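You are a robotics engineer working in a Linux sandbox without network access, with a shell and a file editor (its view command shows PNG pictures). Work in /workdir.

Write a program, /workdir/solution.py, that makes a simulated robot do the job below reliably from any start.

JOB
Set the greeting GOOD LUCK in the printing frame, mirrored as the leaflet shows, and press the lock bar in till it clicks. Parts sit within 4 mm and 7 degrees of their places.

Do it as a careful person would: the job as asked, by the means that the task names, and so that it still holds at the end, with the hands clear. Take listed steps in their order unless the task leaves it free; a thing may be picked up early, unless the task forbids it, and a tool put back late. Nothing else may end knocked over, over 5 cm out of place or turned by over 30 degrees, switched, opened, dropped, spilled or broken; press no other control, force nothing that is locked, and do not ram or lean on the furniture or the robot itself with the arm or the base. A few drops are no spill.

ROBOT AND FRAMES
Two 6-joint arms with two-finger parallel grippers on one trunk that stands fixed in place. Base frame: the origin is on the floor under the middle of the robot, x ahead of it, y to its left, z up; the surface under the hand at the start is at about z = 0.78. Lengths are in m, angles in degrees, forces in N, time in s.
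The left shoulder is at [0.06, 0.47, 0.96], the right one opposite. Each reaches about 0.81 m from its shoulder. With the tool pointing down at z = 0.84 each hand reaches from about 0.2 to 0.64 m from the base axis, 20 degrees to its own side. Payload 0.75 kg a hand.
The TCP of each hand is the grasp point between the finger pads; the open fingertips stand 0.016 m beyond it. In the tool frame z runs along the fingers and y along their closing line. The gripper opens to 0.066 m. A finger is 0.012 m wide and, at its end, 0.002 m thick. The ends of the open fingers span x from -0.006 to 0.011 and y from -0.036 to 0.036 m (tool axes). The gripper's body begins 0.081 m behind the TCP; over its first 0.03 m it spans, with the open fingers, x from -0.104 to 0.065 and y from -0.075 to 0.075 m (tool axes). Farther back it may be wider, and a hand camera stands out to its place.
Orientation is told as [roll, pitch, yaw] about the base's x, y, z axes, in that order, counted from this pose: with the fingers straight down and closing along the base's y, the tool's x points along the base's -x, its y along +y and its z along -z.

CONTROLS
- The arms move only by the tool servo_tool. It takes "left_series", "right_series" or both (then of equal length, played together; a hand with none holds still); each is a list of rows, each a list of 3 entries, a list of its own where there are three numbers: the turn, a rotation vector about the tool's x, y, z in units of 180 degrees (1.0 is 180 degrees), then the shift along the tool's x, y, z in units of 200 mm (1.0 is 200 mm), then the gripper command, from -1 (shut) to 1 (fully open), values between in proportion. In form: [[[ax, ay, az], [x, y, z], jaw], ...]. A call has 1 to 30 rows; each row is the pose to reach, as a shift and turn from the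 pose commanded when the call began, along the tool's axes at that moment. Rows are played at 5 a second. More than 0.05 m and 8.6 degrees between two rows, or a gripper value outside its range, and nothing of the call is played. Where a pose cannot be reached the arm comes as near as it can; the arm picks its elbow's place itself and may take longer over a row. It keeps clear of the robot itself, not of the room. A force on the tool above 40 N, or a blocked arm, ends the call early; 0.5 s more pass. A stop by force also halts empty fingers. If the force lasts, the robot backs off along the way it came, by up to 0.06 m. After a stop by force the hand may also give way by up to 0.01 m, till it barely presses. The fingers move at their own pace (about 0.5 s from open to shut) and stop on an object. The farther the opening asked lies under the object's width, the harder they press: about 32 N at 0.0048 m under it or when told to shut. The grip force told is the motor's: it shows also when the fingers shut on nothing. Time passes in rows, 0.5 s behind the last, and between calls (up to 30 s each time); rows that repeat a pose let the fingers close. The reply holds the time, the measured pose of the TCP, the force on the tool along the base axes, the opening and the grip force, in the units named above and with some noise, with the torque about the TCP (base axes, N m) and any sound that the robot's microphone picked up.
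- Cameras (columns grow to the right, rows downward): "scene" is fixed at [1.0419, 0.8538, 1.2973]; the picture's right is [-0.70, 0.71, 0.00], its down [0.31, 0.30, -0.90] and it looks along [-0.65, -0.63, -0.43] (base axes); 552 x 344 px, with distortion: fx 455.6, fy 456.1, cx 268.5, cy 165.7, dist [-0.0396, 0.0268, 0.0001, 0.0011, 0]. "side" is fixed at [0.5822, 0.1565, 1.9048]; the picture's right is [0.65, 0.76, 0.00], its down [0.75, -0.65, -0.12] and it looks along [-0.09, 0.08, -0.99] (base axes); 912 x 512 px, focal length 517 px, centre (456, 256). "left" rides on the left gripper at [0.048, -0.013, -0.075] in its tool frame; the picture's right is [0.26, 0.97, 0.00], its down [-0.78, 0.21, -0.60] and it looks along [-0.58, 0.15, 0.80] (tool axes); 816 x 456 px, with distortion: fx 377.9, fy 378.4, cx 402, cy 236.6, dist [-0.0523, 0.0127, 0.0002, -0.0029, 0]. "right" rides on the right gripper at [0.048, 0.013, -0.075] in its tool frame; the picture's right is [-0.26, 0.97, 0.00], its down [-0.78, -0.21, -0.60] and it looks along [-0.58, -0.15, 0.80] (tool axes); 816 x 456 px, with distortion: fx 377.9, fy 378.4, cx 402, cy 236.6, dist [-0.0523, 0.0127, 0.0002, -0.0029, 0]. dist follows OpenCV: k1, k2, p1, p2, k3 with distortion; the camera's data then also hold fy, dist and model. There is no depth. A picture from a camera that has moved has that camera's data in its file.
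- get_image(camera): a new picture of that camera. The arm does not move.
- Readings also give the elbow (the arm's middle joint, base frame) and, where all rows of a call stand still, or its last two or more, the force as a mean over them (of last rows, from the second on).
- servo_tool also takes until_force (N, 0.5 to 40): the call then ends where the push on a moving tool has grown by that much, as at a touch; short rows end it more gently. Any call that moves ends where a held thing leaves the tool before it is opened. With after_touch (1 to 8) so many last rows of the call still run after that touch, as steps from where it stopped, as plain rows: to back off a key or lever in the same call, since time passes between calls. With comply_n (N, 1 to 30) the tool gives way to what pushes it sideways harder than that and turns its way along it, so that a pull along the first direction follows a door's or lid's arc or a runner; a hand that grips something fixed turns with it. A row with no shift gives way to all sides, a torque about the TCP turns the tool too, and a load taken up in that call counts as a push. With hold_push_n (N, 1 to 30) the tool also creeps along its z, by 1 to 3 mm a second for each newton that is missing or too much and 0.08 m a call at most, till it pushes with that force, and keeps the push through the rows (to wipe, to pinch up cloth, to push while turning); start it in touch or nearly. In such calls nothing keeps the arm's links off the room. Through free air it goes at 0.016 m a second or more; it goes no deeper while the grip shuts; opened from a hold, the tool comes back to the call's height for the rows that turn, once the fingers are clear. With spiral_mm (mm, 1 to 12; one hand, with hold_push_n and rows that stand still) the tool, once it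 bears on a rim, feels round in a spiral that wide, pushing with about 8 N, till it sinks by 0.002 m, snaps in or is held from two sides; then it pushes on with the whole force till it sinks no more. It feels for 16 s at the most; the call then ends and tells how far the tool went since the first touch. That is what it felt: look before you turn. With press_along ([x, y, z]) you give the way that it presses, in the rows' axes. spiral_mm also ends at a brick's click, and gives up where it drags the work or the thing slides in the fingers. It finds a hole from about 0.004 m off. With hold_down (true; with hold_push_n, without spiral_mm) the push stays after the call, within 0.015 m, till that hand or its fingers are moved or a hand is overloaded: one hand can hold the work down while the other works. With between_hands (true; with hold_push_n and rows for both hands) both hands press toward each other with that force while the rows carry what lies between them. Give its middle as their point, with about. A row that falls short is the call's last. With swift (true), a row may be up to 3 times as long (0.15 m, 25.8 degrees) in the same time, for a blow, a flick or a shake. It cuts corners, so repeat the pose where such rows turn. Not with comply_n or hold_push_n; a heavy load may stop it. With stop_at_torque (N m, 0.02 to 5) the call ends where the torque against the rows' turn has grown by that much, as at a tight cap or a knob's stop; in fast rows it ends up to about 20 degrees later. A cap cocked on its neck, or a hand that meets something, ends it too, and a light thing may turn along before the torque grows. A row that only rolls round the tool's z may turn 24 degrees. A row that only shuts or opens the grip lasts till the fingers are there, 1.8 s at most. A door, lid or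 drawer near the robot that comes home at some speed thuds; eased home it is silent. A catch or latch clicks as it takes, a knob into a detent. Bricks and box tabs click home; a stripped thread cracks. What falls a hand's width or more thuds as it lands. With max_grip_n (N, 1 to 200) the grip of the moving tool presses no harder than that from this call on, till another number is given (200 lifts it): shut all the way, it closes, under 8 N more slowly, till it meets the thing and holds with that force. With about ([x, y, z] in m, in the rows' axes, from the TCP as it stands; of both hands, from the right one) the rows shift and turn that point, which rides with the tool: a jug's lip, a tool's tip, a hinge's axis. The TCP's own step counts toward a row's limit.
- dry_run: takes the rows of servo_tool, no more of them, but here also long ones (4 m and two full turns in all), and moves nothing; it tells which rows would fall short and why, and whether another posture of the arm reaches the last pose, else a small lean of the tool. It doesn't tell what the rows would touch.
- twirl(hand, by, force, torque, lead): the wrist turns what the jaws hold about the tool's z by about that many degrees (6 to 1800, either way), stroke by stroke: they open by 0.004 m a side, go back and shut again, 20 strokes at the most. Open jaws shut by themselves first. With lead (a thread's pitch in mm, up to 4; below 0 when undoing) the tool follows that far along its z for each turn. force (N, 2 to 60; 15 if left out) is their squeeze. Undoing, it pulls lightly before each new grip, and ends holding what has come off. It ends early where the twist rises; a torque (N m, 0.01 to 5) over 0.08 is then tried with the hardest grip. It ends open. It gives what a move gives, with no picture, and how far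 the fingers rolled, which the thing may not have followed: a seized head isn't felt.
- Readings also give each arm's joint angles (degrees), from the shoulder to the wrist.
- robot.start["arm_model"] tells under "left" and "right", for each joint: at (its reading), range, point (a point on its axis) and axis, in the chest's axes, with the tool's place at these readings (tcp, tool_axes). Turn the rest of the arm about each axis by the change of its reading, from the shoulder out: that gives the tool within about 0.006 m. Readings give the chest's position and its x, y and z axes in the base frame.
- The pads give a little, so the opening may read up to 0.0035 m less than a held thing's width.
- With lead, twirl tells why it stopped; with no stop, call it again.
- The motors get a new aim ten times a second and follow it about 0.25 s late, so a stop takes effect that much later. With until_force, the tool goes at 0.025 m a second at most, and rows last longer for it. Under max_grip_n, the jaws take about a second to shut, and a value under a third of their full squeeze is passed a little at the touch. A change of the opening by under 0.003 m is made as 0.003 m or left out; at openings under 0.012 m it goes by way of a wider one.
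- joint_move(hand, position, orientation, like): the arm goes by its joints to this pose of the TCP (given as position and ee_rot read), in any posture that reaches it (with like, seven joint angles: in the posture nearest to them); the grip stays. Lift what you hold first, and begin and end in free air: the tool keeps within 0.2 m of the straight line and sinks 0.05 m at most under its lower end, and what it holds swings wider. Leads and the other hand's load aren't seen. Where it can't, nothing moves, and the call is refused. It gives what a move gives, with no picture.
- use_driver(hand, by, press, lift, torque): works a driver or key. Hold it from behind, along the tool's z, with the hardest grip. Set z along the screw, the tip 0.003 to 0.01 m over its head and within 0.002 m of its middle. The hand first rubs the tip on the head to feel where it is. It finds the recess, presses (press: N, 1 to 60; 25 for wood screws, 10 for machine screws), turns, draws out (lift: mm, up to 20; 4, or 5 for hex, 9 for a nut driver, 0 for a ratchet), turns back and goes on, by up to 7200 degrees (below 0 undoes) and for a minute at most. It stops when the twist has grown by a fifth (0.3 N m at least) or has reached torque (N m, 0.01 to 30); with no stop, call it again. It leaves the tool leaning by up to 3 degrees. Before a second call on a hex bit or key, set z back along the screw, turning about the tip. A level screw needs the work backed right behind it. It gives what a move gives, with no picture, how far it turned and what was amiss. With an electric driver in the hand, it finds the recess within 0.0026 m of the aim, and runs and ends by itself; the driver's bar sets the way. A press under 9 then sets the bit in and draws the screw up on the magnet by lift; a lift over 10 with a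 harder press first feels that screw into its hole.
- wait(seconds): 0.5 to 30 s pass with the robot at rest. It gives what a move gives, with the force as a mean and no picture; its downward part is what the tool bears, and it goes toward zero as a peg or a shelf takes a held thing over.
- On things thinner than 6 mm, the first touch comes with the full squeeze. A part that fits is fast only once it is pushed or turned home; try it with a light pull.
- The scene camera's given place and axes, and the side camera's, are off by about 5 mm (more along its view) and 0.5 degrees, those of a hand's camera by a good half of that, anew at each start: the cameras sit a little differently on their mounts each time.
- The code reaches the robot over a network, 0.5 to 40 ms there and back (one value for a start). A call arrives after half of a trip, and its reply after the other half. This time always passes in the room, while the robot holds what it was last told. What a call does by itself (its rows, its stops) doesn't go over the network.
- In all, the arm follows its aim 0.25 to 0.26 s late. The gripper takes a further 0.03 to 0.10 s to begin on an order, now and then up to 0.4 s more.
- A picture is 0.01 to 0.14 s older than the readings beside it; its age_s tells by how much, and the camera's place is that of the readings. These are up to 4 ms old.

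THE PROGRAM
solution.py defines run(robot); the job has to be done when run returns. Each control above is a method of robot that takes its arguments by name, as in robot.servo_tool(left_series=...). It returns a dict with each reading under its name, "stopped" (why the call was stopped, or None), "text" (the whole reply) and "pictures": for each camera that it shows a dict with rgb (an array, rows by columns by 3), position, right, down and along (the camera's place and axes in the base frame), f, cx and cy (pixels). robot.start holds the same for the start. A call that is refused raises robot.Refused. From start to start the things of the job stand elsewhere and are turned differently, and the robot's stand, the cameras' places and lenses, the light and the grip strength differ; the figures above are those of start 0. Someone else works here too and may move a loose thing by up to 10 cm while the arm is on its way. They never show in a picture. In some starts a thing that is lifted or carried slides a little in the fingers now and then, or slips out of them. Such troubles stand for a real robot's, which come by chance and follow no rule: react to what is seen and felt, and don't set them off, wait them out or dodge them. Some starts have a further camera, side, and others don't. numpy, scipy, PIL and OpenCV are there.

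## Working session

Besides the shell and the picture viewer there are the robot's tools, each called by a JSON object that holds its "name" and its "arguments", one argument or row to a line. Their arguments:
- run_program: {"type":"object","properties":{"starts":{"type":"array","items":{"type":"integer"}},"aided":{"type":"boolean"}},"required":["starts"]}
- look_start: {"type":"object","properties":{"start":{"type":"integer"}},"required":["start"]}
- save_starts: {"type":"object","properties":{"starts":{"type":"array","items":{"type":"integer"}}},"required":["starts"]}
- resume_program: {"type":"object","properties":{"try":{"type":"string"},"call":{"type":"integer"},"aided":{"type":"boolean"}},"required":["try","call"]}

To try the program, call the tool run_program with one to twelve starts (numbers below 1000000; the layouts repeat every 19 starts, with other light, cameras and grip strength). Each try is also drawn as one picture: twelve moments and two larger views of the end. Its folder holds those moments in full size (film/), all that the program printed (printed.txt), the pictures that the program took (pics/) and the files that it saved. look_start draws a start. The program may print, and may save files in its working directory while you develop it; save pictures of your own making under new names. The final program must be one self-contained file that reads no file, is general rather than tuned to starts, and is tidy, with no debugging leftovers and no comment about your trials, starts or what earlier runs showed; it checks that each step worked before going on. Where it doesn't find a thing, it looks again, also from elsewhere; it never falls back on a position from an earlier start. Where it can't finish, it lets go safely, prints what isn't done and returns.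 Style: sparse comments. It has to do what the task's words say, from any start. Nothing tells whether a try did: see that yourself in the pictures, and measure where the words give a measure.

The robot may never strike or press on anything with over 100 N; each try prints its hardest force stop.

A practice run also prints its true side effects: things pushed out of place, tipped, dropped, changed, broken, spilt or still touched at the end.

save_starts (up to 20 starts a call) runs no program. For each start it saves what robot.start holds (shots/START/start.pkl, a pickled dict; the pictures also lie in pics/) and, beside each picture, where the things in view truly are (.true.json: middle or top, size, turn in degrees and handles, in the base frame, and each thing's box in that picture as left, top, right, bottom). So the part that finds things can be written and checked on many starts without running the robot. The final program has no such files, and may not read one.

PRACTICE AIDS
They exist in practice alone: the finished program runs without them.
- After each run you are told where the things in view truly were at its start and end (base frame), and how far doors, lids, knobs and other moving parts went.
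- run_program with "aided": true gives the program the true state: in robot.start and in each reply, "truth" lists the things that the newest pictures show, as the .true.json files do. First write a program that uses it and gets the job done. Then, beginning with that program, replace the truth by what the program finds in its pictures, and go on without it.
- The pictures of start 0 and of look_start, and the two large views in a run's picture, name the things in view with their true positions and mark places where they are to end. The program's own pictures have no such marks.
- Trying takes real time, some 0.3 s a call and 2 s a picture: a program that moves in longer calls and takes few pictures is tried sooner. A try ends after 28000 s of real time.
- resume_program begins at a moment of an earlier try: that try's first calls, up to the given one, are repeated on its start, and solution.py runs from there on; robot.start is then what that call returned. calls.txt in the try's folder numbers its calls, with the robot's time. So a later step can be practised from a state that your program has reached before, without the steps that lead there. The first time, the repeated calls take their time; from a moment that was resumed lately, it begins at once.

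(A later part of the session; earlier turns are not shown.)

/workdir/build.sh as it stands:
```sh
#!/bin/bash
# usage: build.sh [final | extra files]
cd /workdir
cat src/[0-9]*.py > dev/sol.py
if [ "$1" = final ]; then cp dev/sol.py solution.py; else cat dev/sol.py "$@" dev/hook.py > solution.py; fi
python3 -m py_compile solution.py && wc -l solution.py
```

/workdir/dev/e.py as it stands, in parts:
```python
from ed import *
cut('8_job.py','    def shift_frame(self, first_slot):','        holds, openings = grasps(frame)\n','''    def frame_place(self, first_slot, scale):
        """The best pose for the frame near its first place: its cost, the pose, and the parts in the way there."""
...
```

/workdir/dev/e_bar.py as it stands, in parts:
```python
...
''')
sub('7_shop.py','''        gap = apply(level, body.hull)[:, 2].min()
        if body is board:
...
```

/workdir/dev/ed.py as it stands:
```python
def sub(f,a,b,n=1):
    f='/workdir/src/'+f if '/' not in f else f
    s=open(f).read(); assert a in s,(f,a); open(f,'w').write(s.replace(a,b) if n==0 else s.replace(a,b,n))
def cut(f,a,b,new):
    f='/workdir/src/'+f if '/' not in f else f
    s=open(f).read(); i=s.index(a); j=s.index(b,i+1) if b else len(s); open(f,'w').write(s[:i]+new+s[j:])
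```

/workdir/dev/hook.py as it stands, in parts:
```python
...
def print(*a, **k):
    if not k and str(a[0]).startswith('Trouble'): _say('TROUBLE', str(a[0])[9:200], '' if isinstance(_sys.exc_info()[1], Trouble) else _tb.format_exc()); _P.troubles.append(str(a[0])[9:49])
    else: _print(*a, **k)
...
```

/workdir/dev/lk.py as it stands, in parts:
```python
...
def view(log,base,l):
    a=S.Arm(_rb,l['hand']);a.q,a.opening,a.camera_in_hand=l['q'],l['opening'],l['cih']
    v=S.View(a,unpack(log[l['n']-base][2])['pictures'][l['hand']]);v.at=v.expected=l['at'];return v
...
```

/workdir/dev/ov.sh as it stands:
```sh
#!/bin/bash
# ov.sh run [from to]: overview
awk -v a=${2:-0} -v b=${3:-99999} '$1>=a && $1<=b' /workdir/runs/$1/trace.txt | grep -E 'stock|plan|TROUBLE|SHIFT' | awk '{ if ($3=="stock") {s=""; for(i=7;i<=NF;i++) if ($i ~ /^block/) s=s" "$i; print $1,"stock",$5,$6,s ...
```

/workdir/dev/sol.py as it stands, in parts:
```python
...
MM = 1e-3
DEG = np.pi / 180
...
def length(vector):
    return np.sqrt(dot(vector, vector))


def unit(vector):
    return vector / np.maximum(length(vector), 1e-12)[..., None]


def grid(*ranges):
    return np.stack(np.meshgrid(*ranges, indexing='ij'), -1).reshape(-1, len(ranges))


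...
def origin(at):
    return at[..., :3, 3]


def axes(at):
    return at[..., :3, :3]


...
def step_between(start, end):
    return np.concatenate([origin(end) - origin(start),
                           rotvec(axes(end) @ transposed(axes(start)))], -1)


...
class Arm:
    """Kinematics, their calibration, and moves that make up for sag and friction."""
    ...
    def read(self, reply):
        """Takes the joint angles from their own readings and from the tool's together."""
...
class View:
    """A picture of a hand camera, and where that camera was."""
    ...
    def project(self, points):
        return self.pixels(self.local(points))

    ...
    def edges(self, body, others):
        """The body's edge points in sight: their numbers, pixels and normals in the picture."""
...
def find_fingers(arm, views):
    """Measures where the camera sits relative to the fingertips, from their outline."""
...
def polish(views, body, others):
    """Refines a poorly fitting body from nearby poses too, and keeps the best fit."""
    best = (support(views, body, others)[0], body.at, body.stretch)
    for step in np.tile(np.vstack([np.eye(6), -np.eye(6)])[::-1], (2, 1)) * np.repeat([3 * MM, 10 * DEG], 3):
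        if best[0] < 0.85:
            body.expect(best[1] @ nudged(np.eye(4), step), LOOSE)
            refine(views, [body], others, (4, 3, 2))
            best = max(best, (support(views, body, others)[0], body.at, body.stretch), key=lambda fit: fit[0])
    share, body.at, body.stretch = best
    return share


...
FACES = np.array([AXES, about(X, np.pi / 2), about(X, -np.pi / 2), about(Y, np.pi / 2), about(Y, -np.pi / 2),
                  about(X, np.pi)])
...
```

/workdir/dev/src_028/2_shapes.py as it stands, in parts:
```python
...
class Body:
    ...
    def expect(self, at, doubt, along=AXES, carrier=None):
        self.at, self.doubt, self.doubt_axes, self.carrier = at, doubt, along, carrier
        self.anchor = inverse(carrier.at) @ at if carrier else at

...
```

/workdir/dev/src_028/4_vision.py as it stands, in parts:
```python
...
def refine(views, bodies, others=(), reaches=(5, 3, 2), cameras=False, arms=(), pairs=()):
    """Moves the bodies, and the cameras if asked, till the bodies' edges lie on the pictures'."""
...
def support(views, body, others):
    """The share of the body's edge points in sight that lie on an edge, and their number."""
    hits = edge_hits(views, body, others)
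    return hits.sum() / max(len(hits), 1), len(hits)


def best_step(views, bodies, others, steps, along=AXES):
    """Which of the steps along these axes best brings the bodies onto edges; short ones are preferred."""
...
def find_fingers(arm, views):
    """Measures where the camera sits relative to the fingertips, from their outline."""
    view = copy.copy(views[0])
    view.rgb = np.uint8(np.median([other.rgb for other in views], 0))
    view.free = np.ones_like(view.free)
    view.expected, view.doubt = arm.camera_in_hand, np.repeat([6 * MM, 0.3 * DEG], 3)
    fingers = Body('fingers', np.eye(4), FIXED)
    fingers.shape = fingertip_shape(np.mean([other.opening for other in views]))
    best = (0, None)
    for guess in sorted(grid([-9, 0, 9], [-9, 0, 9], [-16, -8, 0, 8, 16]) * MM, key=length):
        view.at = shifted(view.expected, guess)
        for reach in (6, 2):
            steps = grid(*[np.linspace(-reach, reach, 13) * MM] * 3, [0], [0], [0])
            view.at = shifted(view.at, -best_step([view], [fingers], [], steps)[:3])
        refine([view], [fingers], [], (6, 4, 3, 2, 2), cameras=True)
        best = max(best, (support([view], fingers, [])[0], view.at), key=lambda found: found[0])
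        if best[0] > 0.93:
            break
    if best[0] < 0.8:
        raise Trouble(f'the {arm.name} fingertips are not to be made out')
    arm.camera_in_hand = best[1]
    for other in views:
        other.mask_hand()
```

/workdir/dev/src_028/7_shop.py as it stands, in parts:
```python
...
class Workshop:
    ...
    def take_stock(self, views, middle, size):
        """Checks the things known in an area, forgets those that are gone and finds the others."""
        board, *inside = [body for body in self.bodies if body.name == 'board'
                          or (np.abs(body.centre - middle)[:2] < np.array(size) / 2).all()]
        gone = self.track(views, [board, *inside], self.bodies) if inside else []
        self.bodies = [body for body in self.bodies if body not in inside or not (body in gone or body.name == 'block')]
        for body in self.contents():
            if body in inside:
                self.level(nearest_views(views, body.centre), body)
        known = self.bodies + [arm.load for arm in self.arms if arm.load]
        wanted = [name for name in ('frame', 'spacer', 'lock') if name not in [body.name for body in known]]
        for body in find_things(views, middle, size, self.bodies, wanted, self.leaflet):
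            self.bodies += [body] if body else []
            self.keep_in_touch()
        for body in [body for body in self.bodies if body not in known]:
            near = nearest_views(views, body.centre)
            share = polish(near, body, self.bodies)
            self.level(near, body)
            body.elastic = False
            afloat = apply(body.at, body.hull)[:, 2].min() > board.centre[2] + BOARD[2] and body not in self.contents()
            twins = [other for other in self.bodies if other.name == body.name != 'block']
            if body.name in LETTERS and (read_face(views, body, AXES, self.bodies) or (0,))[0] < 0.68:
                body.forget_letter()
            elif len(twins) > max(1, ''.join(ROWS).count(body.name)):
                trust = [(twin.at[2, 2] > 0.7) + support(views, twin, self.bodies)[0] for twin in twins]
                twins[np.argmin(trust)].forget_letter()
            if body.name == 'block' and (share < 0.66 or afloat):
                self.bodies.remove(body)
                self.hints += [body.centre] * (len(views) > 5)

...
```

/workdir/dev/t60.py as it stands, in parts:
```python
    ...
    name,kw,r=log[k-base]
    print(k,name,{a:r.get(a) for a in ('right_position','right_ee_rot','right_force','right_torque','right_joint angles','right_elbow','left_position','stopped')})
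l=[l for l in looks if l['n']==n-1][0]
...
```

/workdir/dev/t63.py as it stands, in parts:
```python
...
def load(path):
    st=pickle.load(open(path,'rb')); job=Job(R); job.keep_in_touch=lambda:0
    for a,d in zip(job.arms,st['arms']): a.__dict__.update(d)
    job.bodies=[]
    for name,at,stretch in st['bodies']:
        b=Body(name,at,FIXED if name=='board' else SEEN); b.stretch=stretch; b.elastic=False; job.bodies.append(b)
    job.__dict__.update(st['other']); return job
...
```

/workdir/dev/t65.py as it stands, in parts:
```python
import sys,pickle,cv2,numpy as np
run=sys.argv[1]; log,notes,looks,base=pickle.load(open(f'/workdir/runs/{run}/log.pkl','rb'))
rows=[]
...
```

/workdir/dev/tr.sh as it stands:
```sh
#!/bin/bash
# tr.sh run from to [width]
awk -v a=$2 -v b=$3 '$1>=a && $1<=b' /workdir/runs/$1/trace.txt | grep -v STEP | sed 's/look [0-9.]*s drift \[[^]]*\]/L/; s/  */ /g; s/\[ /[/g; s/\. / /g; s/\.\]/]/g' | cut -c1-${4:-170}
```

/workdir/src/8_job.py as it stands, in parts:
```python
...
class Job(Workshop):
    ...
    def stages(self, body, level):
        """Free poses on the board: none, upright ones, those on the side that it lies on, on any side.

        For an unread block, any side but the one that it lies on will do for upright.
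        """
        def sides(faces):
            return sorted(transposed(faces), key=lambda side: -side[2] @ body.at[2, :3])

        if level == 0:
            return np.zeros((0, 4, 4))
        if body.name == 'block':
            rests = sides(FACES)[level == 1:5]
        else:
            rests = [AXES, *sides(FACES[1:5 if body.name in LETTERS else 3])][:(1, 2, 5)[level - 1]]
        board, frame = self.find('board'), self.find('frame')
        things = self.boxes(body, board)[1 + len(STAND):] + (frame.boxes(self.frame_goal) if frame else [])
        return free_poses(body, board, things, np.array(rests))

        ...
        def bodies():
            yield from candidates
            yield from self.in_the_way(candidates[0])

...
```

View /workdir/pics/m.png

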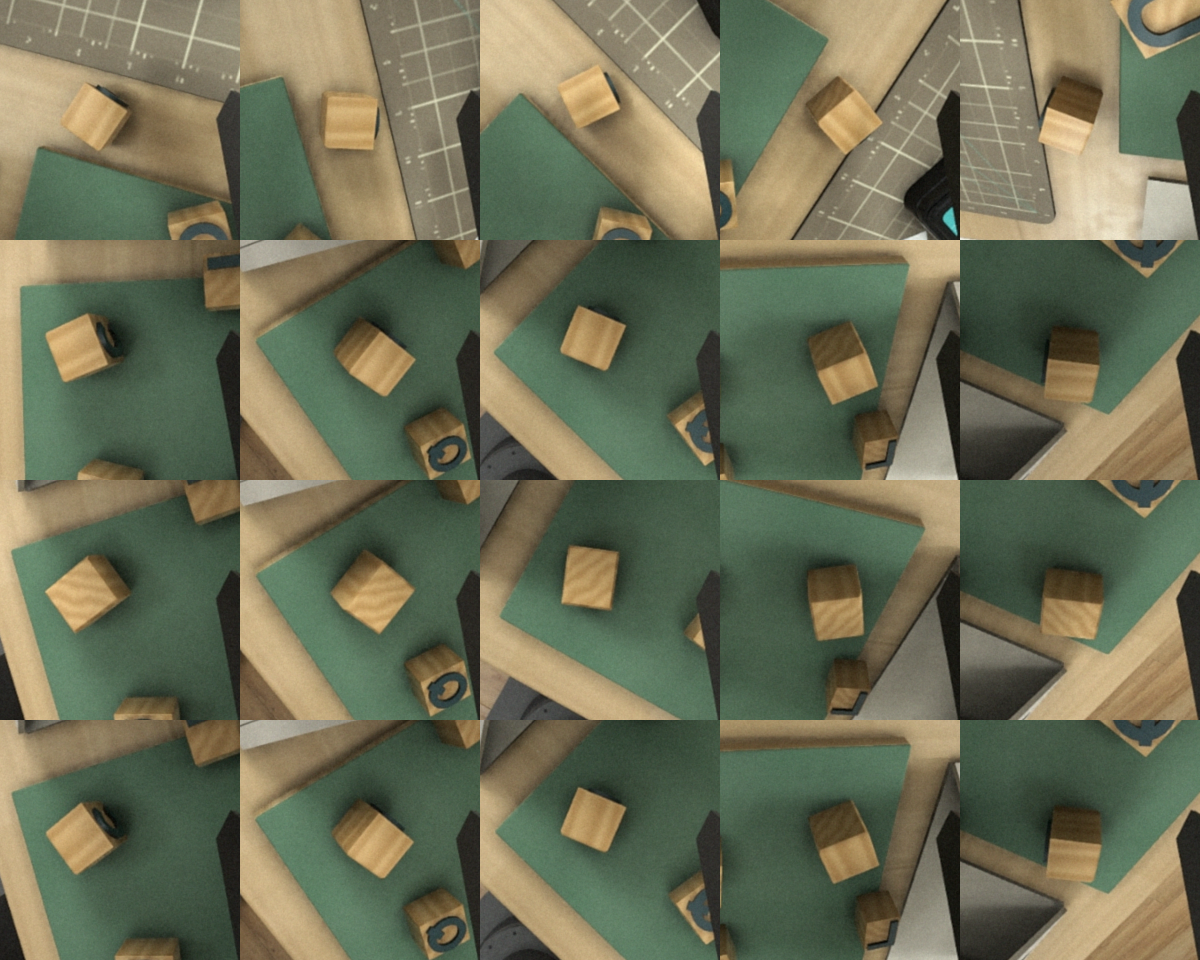

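```bash
cd /workdir/dev; sed -n '/^class Body/,$p' ../src/2_shapes.py; sed -n '/^def nearest_views/,/^def edge_maps/p' ../src/5_find.py; sed -n '/^def fingertip_shape/,/^def find_fingers/p;/^def edge_hits/,/^def best_step/p' ../src/4_vision.py; cat t9.py | head -50
```

```text
class Body:
    """A thing with its pose. A 'block' is one whose letter is not known yet."""

    def __init__(self, name, at, doubt=LOOSE):
        self.name, self.shape, self.stretch = name, SHAPES.get(name), np.ones(3)
        self.elastic = name == 'block'
        self.expect(at, doubt)

    def expect(self, at, doubt, along=AXES, carrier=None):
        self.at, self.doubt, self.doubt_axes, self.carrier = at, doubt, along, carrier
        self.anchor = inverse(carrier.at) @ at if carrier else at

    @property
    def expected(self):
        return self.carrier.at @ self.anchor if self.carrier else self.anchor

    def forget_letter(self):
        self.name, self.shape, self.stretch = 'block', SHAPES['block'], self.half / SHAPES['block'].half

    @property
    def centre(self):
        return origin(self.at)

    @property
    def half(self):
        return self.shape.half * self.stretch

    @property
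    def hull(self):
        return self.shape.hull * self.stretch

    def boxes(self, at=None):
        at = self.at if at is None else at
        return [(at @ pose(place=centre), half * self.stretch) for centre, half in self.shape.solids]

def nearest_views(views, point, count=7):
    showing = [view for view in views if view.shows(view.project(point))]
    return sorted(showing, key=lambda view: length(origin(view.at) - point))[:count]


def edge_maps(view):
def edge_hits(views, body, others):
    """For each of the body's edge points in sight, whether it lies on an edge (0 to 1)."""
    hits = [[]]
    for view in views:
        seen, pixels, normals = view.edges(body, others)
        if len(seen):
            offsets, clear = view.find_edges(pixels, normals, 2)
            hits.append(np.minimum(3 * clear, 1) * (np.abs(offsets) < 1))
    return np.concatenate(hits)


def support(views, body, others):
    """The share of the body's edge points in sight that lie on an edge, and their number."""
    hits = edge_hits(views, body, others)
    return hits.sum() / max(len(hits), 1), len(hits)


def best_step(views, bodies, others, steps, along=AXES):
def fingertip_shape(opening):
    def corner(side, z, x, y):
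        section = finger_section(z * MM)
        return np.array([section[x], side * (section[y] + opening / 2), z * MM])

    shape = Shape(Z)
    for side in (-1, 1):
        for start, end in (((0, 1, 3), (-22, 1, 3)), ((0, 0, 2), (-37, 0, 2)), ((0, 0, 2), (0, 1, 2))):
            shape.line(corner(side, *start), corner(side, *end), (-Z, -Z), spacing=1.5 * MM)
    shape.solids.append((Z, 0 * Z))
    return shape.done()


def find_fingers(arm, views):
# stock on a recorded scan: t9.py run state first last middle-name radius [forget]
from st import *
import lk
from rec import unpack
def scan_views(job,run,first,last):
    log,notes,looks,base=lk.load(run);V=[]
    for k,(n,kw,r) in enumerate(log):
        if first<=k+base<=last and 'refused' not in r:
            if n=='get_image':
                a=job.arms[kw['camera']=='right'];a.drift=np.eye(4);V.append(S.View(a,unpack(r)['pictures'][a.name]))
            else:
                for a in job.arms: a.read(r)
    return V
def show(job): print(' '.join('%s(%.0f,%.0f,%.0f T%.0f)' % (b.name, *(b.centre * 1000 - [0, 0, 780]), np.degrees(np.arccos(np.clip(b.at[2, 2], -1, 1)))) for b in job.bodies))
if __name__=='__main__':
  for forget in (0,1,2):
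    job=job_at('015_start11',415);V=scan_views(job,'015_start11',392,404);f=job.find('frame');c=f.centre
    if forget: job.bodies=[b for b in job.bodies if b not in job.contents()+[f]*(forget>1)]
    t=time.time();job.take_stock(V,c,(.14,.14));print(len(V),time.time()-t);show(job);print([(b.name,(job.slot_error(b,k)*[1e3,1e3,1e3,57,57,57]).round(1)) for k,b in enumerate(job.seated())])
```

```bash
cd /workdir/dev; export OMP_NUM_THREADS=1; cat > t66.py <<'E'
import sys,pickle,glob
import sol as S
from sol import *
np.set_printoptions(precision=1,suppress=True,linewidth=200)
def finger_views(run):
    log,notes,looks,base=pickle.load(open(f'/workdir/runs/{run}/log.pkl','rb'))
    dec=lambda r: dict(r,pictures={k:dict(p,rgb=cv2.imdecode(p['rgb'],1)) for k,p in (r.get('pictures') or {}).items()})
    class R: start=dec(log[0][2])
    arms={n:Arm(R,n) for n in('left','right')}; out=[]
    for i,(name,kw,r) in enumerate(log[1:45],1):
        if name=='get_image':
            a=arms[kw['camera']]; v=View(a,dec(r)['pictures'][a.name])
            if not out or out[-1][0] is not a or len(out[-1][1])==4: out.append((a,[]))
            out[-1][1].append(v)
        elif 'left_position' in r:
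            for a in arms.values(): a.read(r)
    return out
if __name__=='__main__':
    ims=[]
    for a,V in finger_views(sys.argv[1])[:3]:
        seen=[]; old=S.support
        def sp(views,b,o):
            r=old(views,b,o); seen.append((r[0],views[0].at.copy(),views[0],b)); return r
        S.support=sp
        try: find_fingers(a,V)
        except Trouble as e: print(e)
        S.support=old
        s,at,v,b=max(seen,key=lambda x:x[0]); v.at=at; print(a.name,len(V),len(seen),'%.2f'%s,origin(at)*1000)
        im=v.rgb[:,:,::-1].copy()
        for p in v.project(b.shape.points if hasattr(b.shape,'points') else v.edges(b,[])[0]): cv2.circle(im,tuple(np.int32(p)),1,(0,255,255),-1)
        ims.append(im[60:360,150:700])
    cv2.imwrite('/workdir/pics/m.png',np.hstack(ims))
E
python3 t66.py 031_start180
```

```text
the left fingertips are not to be made out
left 4 45 0.73 [ 42.9 -10.5 -87.1]
left 4 1 1.00 [ 46.6 -12.4 -91.5]
right 4 1 1.00 [ 49.4  13.9 -92.8]
```

View /workdir/pics/m.png

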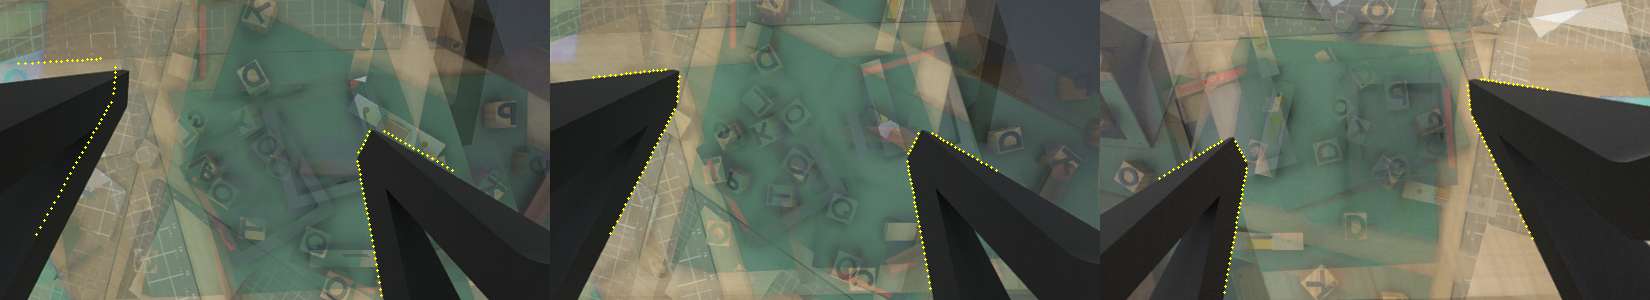

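```bash
cd /workdir/dev; export OMP_NUM_THREADS=1; sed -n '/^def best_step/,/^def slide/p;/    def profiles/,/    def slopes/p' ../src/4_vision.py; cat > t67.py <<'E'
from t66 import *
(a,V),(a2,V2)=finger_views('031_start180')[:2]
seen=[]; old=S.support
def sp(views,b,o):
    r=old(views,b,o); seen.append((r[0],views[0].at.copy(),views[0],b)); return r
S.support=sp
try: find_fingers(a,V)
except Trouble as e: print(e)
for s in sorted(seen,key=lambda x:-x[0])[:45:4]: print('%.2f'%s[0],origin(s[1])*1000)
_,_,v,b=seen[0]; S.support=old
print('expected',origin(a.camera_in_hand)*1000,[x.opening for x in V],[x.opening for x in V2])
find_fingers(a2,V2); v.at=a2.camera_in_hand; print(support([v],b,[]),origin(v.at)*1000, step_between(v.expected,v.at)[3:]/DEG)
for reach in (6,2):
    steps = grid(*[np.linspace(-reach, reach, 13) * MM] * 3, [0], [0], [0]); print(best_step([v],[b],[],steps)*1000)
refine([v], [b], [], (6, 4, 3, 2, 2), cameras=True); print(support([v],b,[]),origin(v.at)*1000)
E
python3 t67.py
```

```text
    def profiles(self, pixels, normals, reach):
        """Offsets across the edges, with the contrast there as seen and in linear light."""
        steps = np.arange(-reach - 2, reach + 2.1, 0.5)
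        line = pixels[:, None] + steps[:, None] * normals[:, None]
        along = (normals[:, ::-1] * [1, -1])[:, None]
        colours = sum(self.colours(line + k * along, cv2.INTER_CUBIC) for k in (-1.2, 0, 1.2)) / 3
        tone, light = np.sqrt(colours + 0.01), colours ** 2.2
        return ((steps[3:] + steps[:-3]) / 2, length(tone[:, 3:] - tone[:, :-3]) / self.grain,
                length(light[:, 3:] - light[:, :-3]))

    def find_edges(self, pixels, normals, reach):
        """The offset of the likeliest edge near each point, and how clear it is (0 to 1)."""
        offsets, contrast, light = self.profiles(pixels, normals, reach)
        inner = contrast[:, 2:-2]
        peaks = (inner >= contrast[:, 1:-3]) & (inner > contrast[:, 3:-1])
        score = peaks * np.minimum(inner, 10 + 0.1 * inner) * np.exp(-(offsets[2:-2] / reach) ** 2)
        rows, best = np.arange(len(pixels)), score.argmax(1) + 2
        clear = np.clip((contrast[rows, best] - 1.8) / 4, 0, 1) * (score.max(1) > 0)
        best += np.argmax([light[rows, best + k] for k in (-1, 0, 1)], 0) - 1
        a, b, c = (light[rows, best + k] for k in (-1, 0, 1))
        return offsets[best] + np.clip(0.25 * (a - c) / np.minimum(a - 2 * b + c, -1e-9), -0.5, 0.5), clear

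    def slopes(self, points, normals):
def best_step(views, bodies, others, steps, along=AXES):
    """Which of the steps along these axes best brings the bodies onto edges; short ones are preferred."""
    score = -5 * np.sqrt(length(steps / (np.abs(steps).max(0) + 1e-9)))
    steps = (steps.reshape(-1, 2, 3) @ along.T).reshape(-1, 6)
    for view, body in itertools.product(views, bodies):
        seen, pixels, normals = view.edges(body, {*bodies, *others})
        if len(seen):
            points = apply(body.at, body.shape.points[seen] * body.stretch)
            moves = levers(view.slopes(points, normals), points, bodies[0].centre) @ steps.T
            offsets, contrast, _ = view.profiles(pixels, normals, min(np.ceil(np.abs(moves).max()), 40))
            ridge = contrast >= cv2.dilate(contrast, np.ones((1, 5)))
            gain = cv2.dilate((ridge * np.clip((contrast - 1.8) / 6, 0, 1)).astype(np.float32), np.ones((1, 5)))
            gain = cv2.GaussianBlur(gain, (9, 1), 2)
            index = np.clip(np.round((moves - offsets[0]) * 2), 0, len(offsets) - 1).astype(int)
            score = score + np.take_along_axis(gain, index, 1).sum(0)
    return steps[score.argmax()]


def slide(views, bodies, others, steps):
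the left fingertips are not to be made out
0.73 [ 42.9 -10.5 -87.1]
0.69 [ 40.6 -14.8 -85.4]
0.67 [  49.6  -17.4 -113.5]
0.62 [ 42.2 -10.1 -92.9]
0.61 [ 41.6  -8.4 -83.2]
0.59 [ 40.   -6.4 -76.8]
0.57 [  43.5  -13.1 -111.2]
0.55 [ 49.1 -12.  -75. ]
0.53 [ 41.  -10.6 -99.3]
0.49 [ 57.2 -19.1 -88.9]
0.46 [ 38.6  -4.8 -72.9]
0.37 [ 59.6  -8.3 -81.5]
expected [ 46.3 -12.8 -89.7] [0.066, 0.066, 0.066, 0.066] [0.066, 0.066, 0.066, 0.066]
(np.float64(0.9583333333333334), 96) [ 46.6 -12.4 -91.5] [-0.1  0.1  0.2]
[0. 0. 0. 0. 0. 0.]
[0. 0. 0. 0. 0. 0.]
(np.float64(0.9583333333333334), 96) [ 46.6 -12.4 -91.5]
```

```bash
cd /workdir/dev; export OMP_NUM_THREADS=1; cp sol.py sol_old.py; python3 - <<'E'
from ed import *
sub('4_vision.py','np.linspace(-reach, reach, 13)','np.linspace(-reach, reach, 31)')
E
cd ..; ./build.sh; cd dev; cat > t68.py <<'E'
from t66 import *
import sol_old as O, time, copy, os
def fit(M,a,V):
    seen=[]; old=M.support
    def sp(views,b,o):
        r=old(views,b,o); seen.append((r[0],views[0].at.copy())); return r
    M.support=sp; c=a.camera_in_hand; t=time.process_time()
    try: M.find_fingers(a,V)
    except M.Trouble: pass
    M.support=old; a.camera_in_hand=c
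    s,at=max(seen,key=lambda x:x[0]); return s,len(seen),origin(at)*1000,time.process_time()-t
res=[]
for d in sorted(glob.glob('/workdir/runs/0[23]*_start*'))[int(sys.argv[1])::2]:
    if not os.path.exists(d+'/log.pkl') or d.split('/')[-1][:3] in ('026','027'): continue
    for a,V in finger_views(d.split('/')[-1])[:2]:
        o,n=fit(O,a,V),fit(S,a,V); res.append([o[0],n[0],o[1],n[1],length(o[2]-n[2]),n[3]])
        if o[1]>1 or n[1]>1 or res[-1][4]>0.5: print(d[-12:],a.name,'old %.2f %d new %.2f %d diff %.1f t %.1f'%(o[0],o[1],n[0],n[1],res[-1][4],n[3]),flush=True)
np.set_printoptions(precision=2); print(len(res)); print(np.percentile(res,[0,5,50,95,100],axis=0))
E
(timeout 550 python3 t68.py 0 > o0.txt 2>&1 &  timeout 550 python3 t68.py 1 > o1.txt 2>&1; wait); cat o0.txt o1.txt
```

```text
2314 solution.py
021_start109 left old 0.86 45 new 1.00 1 diff 3.1 t 0.3
022_start118 left old 1.00 4 new 1.00 1 diff 0.0 t 0.4
031_start180 left old 0.73 45 new 0.96 1 diff 6.1 t 0.4
031_start184 right old 1.00 3 new 1.00 1 diff 0.0 t 0.3
76
[[ 0.73  0.96  1.    1.    0.    0.25]
 [ 0.98  0.98  1.    1.    0.    0.26]
 [ 1.    1.    1.    1.    0.    0.37]
 [ 1.    1.    1.5   1.    0.01  0.47]
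 [ 1.    1.   45.    1.    6.07  0.54]]
021_start106 left old 1.00 3 new 1.00 1 diff 0.0 t 0.3
021_start106 right old 1.00 3 new 1.00 1 diff 0.0 t 0.4
028_start161 left old 1.00 5 new 1.00 2 diff 0.0 t 0.8
031_start179 right old 1.00 3 new 1.00 1 diff 0.0 t 0.3
78
[[0.94 0.95 1.   1.   0.   0.27]
 [0.98 0.98 1.   1.   0.   0.29]
 [1.   1.   1.   1.   0.   0.39]
 [1.   1.   1.3  1.   0.01 0.51]
 [1.   1.   5.   2.   0.02 0.76]]
```

```bash
cd /workdir/dev; export OMP_NUM_THREADS=1; python3 - <<'E'
from ed import *
sub('4_vision.py','if best[0] < 0.8:','if best[0] < 0.85:')
sub('2_shapes.py','''        self.elastic = name == 'block'
        self.expect(at, doubt)
''','''        self.elastic = name == 'block'
        self.sights = np.zeros((0, 3))
        self.expect(at, doubt)
''')
sub('2_shapes.py','''    @property
    def centre(self):
        return origin(self.at)

    @property
    def half(self):
        return self.shape.half * self.stretch
''','''    def note_sights(self, views, earlier):
        """Keeps the directions, in its own axes, from which it was seen: now, and as one of the earlier bodies."""
        before = [body.sights @ axes(body.at).T for body in earlier if length(body.centre - self.centre) < 15 * MM]
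        self.sights = np.vstack([self.sights @ axes(self.at).T, *before,
                                 *(unit(origin(view.at) - self.centre) for view in views)]) @ axes(self.at)

    def exposure(self, normal):
        return (np.maximum(self.sights @ normal, 0) ** 4).sum()

    @property
    def centre(self):
        return origin(self.at)

    @property
    def half(self):
        return self.shape.half * self.stretch
''')
sub('2_shapes.py','''        self.sights = np.vstack([self.sights @ axes(self.at).T, *before,
                                 *(unit(origin(view.at) - self.centre) for view in views)]) @ axes(self.at)
''','''        now = [unit(origin(view.at) - self.centre) for view in views]
        self.sights = np.vstack([self.sights, *before, *now]) @ axes(self.at)
''')
sub('7_shop.py','''            body.elastic = False
''','''            body.elastic = False
            body.note_sights(near, inside)
''')
sub('8_job.py','''        For an unread block, any side but the one that it lies on will do for upright.
''','''        An unread block counts as upright when the least seen of its sides is on top.
''')
sub('8_job.py','''        if body.name == 'block':
            rests = sides(FACES)[level == 1:5]
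''','''        if body.name == 'block':
            rests = sides(FACES)[level == 1:5]
            exposures = np.array([body.exposure(side[2]) for side in rests])
            rests = list(itertools.compress(rests, (exposures < exposures.min() + 0.05) | (level > 1)))
''')
E
sed -n '/    def stages/,/    def costs/p' ../src/8_job.py; grep -n "'block'" ../src/2_shapes.py; cat resume.py st.py | head -40
```

```text
    def stages(self, body, level):
        """Free poses on the board: none, upright ones, those on the side that it lies on, on any side.

        An unread block counts as upright when the least seen of its sides is on top.
        """
        def sides(faces):
            return sorted(transposed(faces), key=lambda side: -side[2] @ body.at[2, :3])

        if level == 0:
            return np.zeros((0, 4, 4))
        if body.name == 'block':
            rests = sides(FACES)[level == 1:5]
            exposures = np.array([body.exposure(side[2]) for side in rests])
            rests = list(itertools.compress(rests, (exposures < exposures.min() + 0.05) | (level > 1)))
        else:
            rests = [AXES, *sides(FACES[1:5 if body.name in LETTERS else 3])][:(1, 2, 5)[level - 1]]
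        board, frame = self.find('board'), self.find('frame')
        things = self.boxes(body, board)[1 + len(STAND):] + (frame.boxes(self.frame_goal) if frame else [])
        return free_poses(body, board, things, np.array(rests))

    def costs(self, body, poses, holds, openings, ignored=()):
147:          'leaflet': leaflet_shape(), 'lock': lock_shape(), 'block': plain_shape([22.7 * MM] * 3),
162:    """A thing with its pose. A 'block' is one whose letter is not known yet."""
166:        self.elastic = name == 'block'
179:        self.name, self.shape, self.stretch = 'block', SHAPES['block'], self.half / SHAPES['block'].half
RESUME = ('025_start134', 223)
import sys,pickle,glob,time,numpy as np
import sol as S
np.set_printoptions(precision=2,suppress=True,linewidth=200)
class R: pass
rb=R();rb.start=pickle.load(open('/workdir/shots/0/start.pkl','rb'))
def job_at(run,n=None):
    n=n or max(int(f.split('_')[-1][:-4]) for f in glob.glob(f'/workdir/runs/{run}/state_*.pkl'))
    st=pickle.load(open(f'/workdir/runs/{run}/state_{n}.pkl','rb'));job=S.Job(rb)
    for a,d in zip(job.arms,st['arms']): a.__dict__.update(d)
    for name,at,stretch in st['bodies']:
        b=S.Body(name,at,S.FIXED if name=='board' else S.SEEN);b.stretch=stretch;b.elastic=False;job.bodies.append(b)
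    job.active=next((a for a in job.arms if a.name==st['active']),None);job.__dict__.update(st['other']);return job
```

```bash
cd /workdir/dev; export OMP_NUM_THREADS=1; python3 - <<'E'
from ed import *
cut('2_shapes.py','    def note_sights','    def exposure','''    def note_sights(self, views, earlier):
        """Keeps the directions, in its own axes, from which it has been seen, now and as an earlier body."""
        before = [body.sights @ axes(body.at).T for body in earlier
                  if body.name == self.name and length(body.centre - self.centre) < 15 * MM]
        now = [unit(origin(view.at) - self.centre) for view in views]
        self.sights = np.vstack([self.sights, *before, *now]) @ axes(self.at)

''')
sub('7_shop.py','''            body.note_sights(near, inside)
''','')
sub('7_shop.py','''            if body.name == 'block' and (share < 0.66 or afloat):
''','''            body.note_sights(near, inside)
            if body.name == 'block' and (share < 0.66 or afloat):
''')
E
ls ../runs/031_start176 | grep state | sort -t_ -k2 -n | head -5; echo "RESUME = ('031_start176', 81)" > resume.py; cd ..; ./build.sh dev/resume.py
```

```text
state_68.pkl
state_81.pkl
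state_120.pkl
state_160.pkl
state_196.pkl
2329 solution.py
```

```bash
cd /workdir; sed -n 78,86p runs/031_start176/calls.txt | cut -c1-120; cd dev; ./tr.sh 031_start176 76 84 120
```

```text
78 220.1 s servo_tool
79 221.9 s servo_tool
80 223.0 s servo_tool
81 223.0 s get_image
82 229.9 s servo_tool
83 237.0 s servo_tool
84 238.6 s servo_tool
85 238.6 s get_image
86 242.1 s servo_tool
 76 218 line 1 [1.3 -0.3 0.5 0.2 -0.2 -0.5] F [-3 -3 0]
 77 219 line 1 [1.3 -0.3 0.5 0.2 -0.2 -0.5] F [-3 -4 1]
 78 220 grip 21.3 -> 21.8 F 0
 79 222 line 32 uv [-0.8 0 -0.7 -0.3 0.1 0.2] F [0 0 -5]
 80 223 grip 66.0 -> 65.5 F 0
 81 223 L | frame [0.8 -0.4 0 -0 0 -0.6] s0.94/157
 81 223 SHIFTED [473.1 -109.9 793.8] False
```

{"name": "resume_program", "arguments": {
  "try": "031_start176",
  "call": 81,
  "aided": true
}}

```text
start 176: the program ran to its end; ended at 1353 s after 496 calls; force stops 0; side effects: none; picture: runs/032_start176/film.png
truly, at the start (base frame, m): printing frame middle [0.511, -0.089, 0.797], turned -48.0 degrees; letter g block middle [0.585, -0.277, 0.793], turned -80.0 degrees; letter o block middle [0.402, -0.27, 0.801], turned -119.0 degrees; letter o block middle [0.477, 0.06, 0.801], turned -175.0 degrees; letter d block middle [0.572, 0.06, 0.796], turned -119.0 degrees; letter l block middle [0.44, 0.196, 0.801], turned 94.0 degrees; letter u block middle [0.54, 0.115, 0.801], turned 121.0 degrees; letter c block middle [0.58, 0.174, 0.793], turned -109.0 degrees; letter k block middle [0.516, 0.039, 0.801], turned 85.0 degrees; spacer bar middle [0.387, -0.009, 0.797], turned 70.0 degrees; lock bar middle [0.346, -0.123, 0.798], turned -111.0 degrees; letter q block middle [0.387, 0.103, 0.801], turned -98.0 degrees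; letter t block middle [0.451, 0.103, 0.801], turned -83.0 degrees; project board middle [0.447, -0.05, 0.784], turned -90.0 degrees; letter p block middle [0.515, -0.263, 0.801], turned -88.0 degrees; leaflet middle [0.448, 0.434, 0.913], turned -91.0 degrees
truly, at the end (base frame, m): printing frame middle [0.475, -0.111, 0.797], turned -24.0 degrees; letter g block middle [0.519, -0.097, 0.806], turned -24.0 degrees; letter o block middle [0.477, -0.078, 0.806], turned -25.0 degrees; letter o block middle [0.498, -0.088, 0.806], turned 155.0 degrees; letter d block middle [0.456, -0.069, 0.806], turned -25.0 degrees; letter l block middle [0.503, -0.136, 0.806], turned -25.0 degrees; letter u block middle [0.483, -0.127, 0.806], turned -25.0 degrees; letter c block middle [0.462, -0.117, 0.806], turned -25.0 degrees; letter k block middle [0.441, -0.107, 0.806], turned -25.0 degrees; spacer bar middle [0.479, -0.102, 0.802], turned -25.0 degrees; lock bar middle [0.461, -0.141, 0.805], turned -25.0 degrees; leaflet middle [0.448, 0.434, 0.913], turned -91.0 degrees
truly, parts that move: heat tool switch slides from 0 (shut) to 12 (open) mm: -0 at the start, -0 to -0 on the way, -0 at the end
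GOOD LUCK is set and the lock has clicked.
cpu 221 calls 497 pics 122 1 ['the D is not where it was']
```

```bash
cd /workdir/dev; ./ov.sh 032_start176 | head -24
```

```text
93 stock 5 @579,176,40 block(579,176,13
93 block left a0 23 -> 23 [578 175 793] -> [376 171 801] stage
118 stock 5 @376,171,40 block(376,172,21
130 stock 5 @376,172,40 block(376,172,21
130 block left a1 8 -> 8 [375 171 801] -> [366 61 802] stage
155 stock 5 @366,62,40 
198 stock 18 @467,-48,250 block(583,-277,13
210 stock 5 @583,-277,40 
210 G right a0 8 -> 8 [583 -276 792] -> [446 -218 801] stage
224 G right a0 51 -> 38 [446 -218 802] -> [446 -218 799] stage
239 G right a1 8 -> 8 [447 -217 799] -> [517 -96 804] SLOT
255 O left a1 15 -> 15 [476 61 799] -> [416 -28 799] stage
271 O right a1 8 -> 8 [415 -29 799] -> [496 -88 804] SLOT
289 O right a1 8 -> 8 [400 -268 799] -> [476 -77 804] SLOT
306 D left a0 23 -> 53 [571 62 794] -> [416 -28 799] stage
321 D right a1 1 -> 1 [416 -29 799] -> [456 -68 804] SLOT
324 TROUBLE the D is not where it was
341 stock 5 @416,-29,120 
341 D left a1 30 -> 30 [445 28 799] -> [456 -68 804] SLOT
360 spacer right a1 8 -> 8 [386 -7 796] -> [477 -101 801] SLOT
392 L left a1 30 -> 30 [439 198 799] -> [386 -28 799] stage
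407 L right a1 1 -> 1 [387 -28 799] -> [502 -134 804] SLOT
427 U left a0 15 -> 15 [540 117 799] -> [386 -28 799] stage
445 U right a1 8 -> 8 [385 -28 799] -> [482 -125 804] SLOT
```

```bash
cd /workdir; ./build.sh; awk 'length>120' src/*.py; cp -r src dev/src_033
```

```text
2328 solution.py
```

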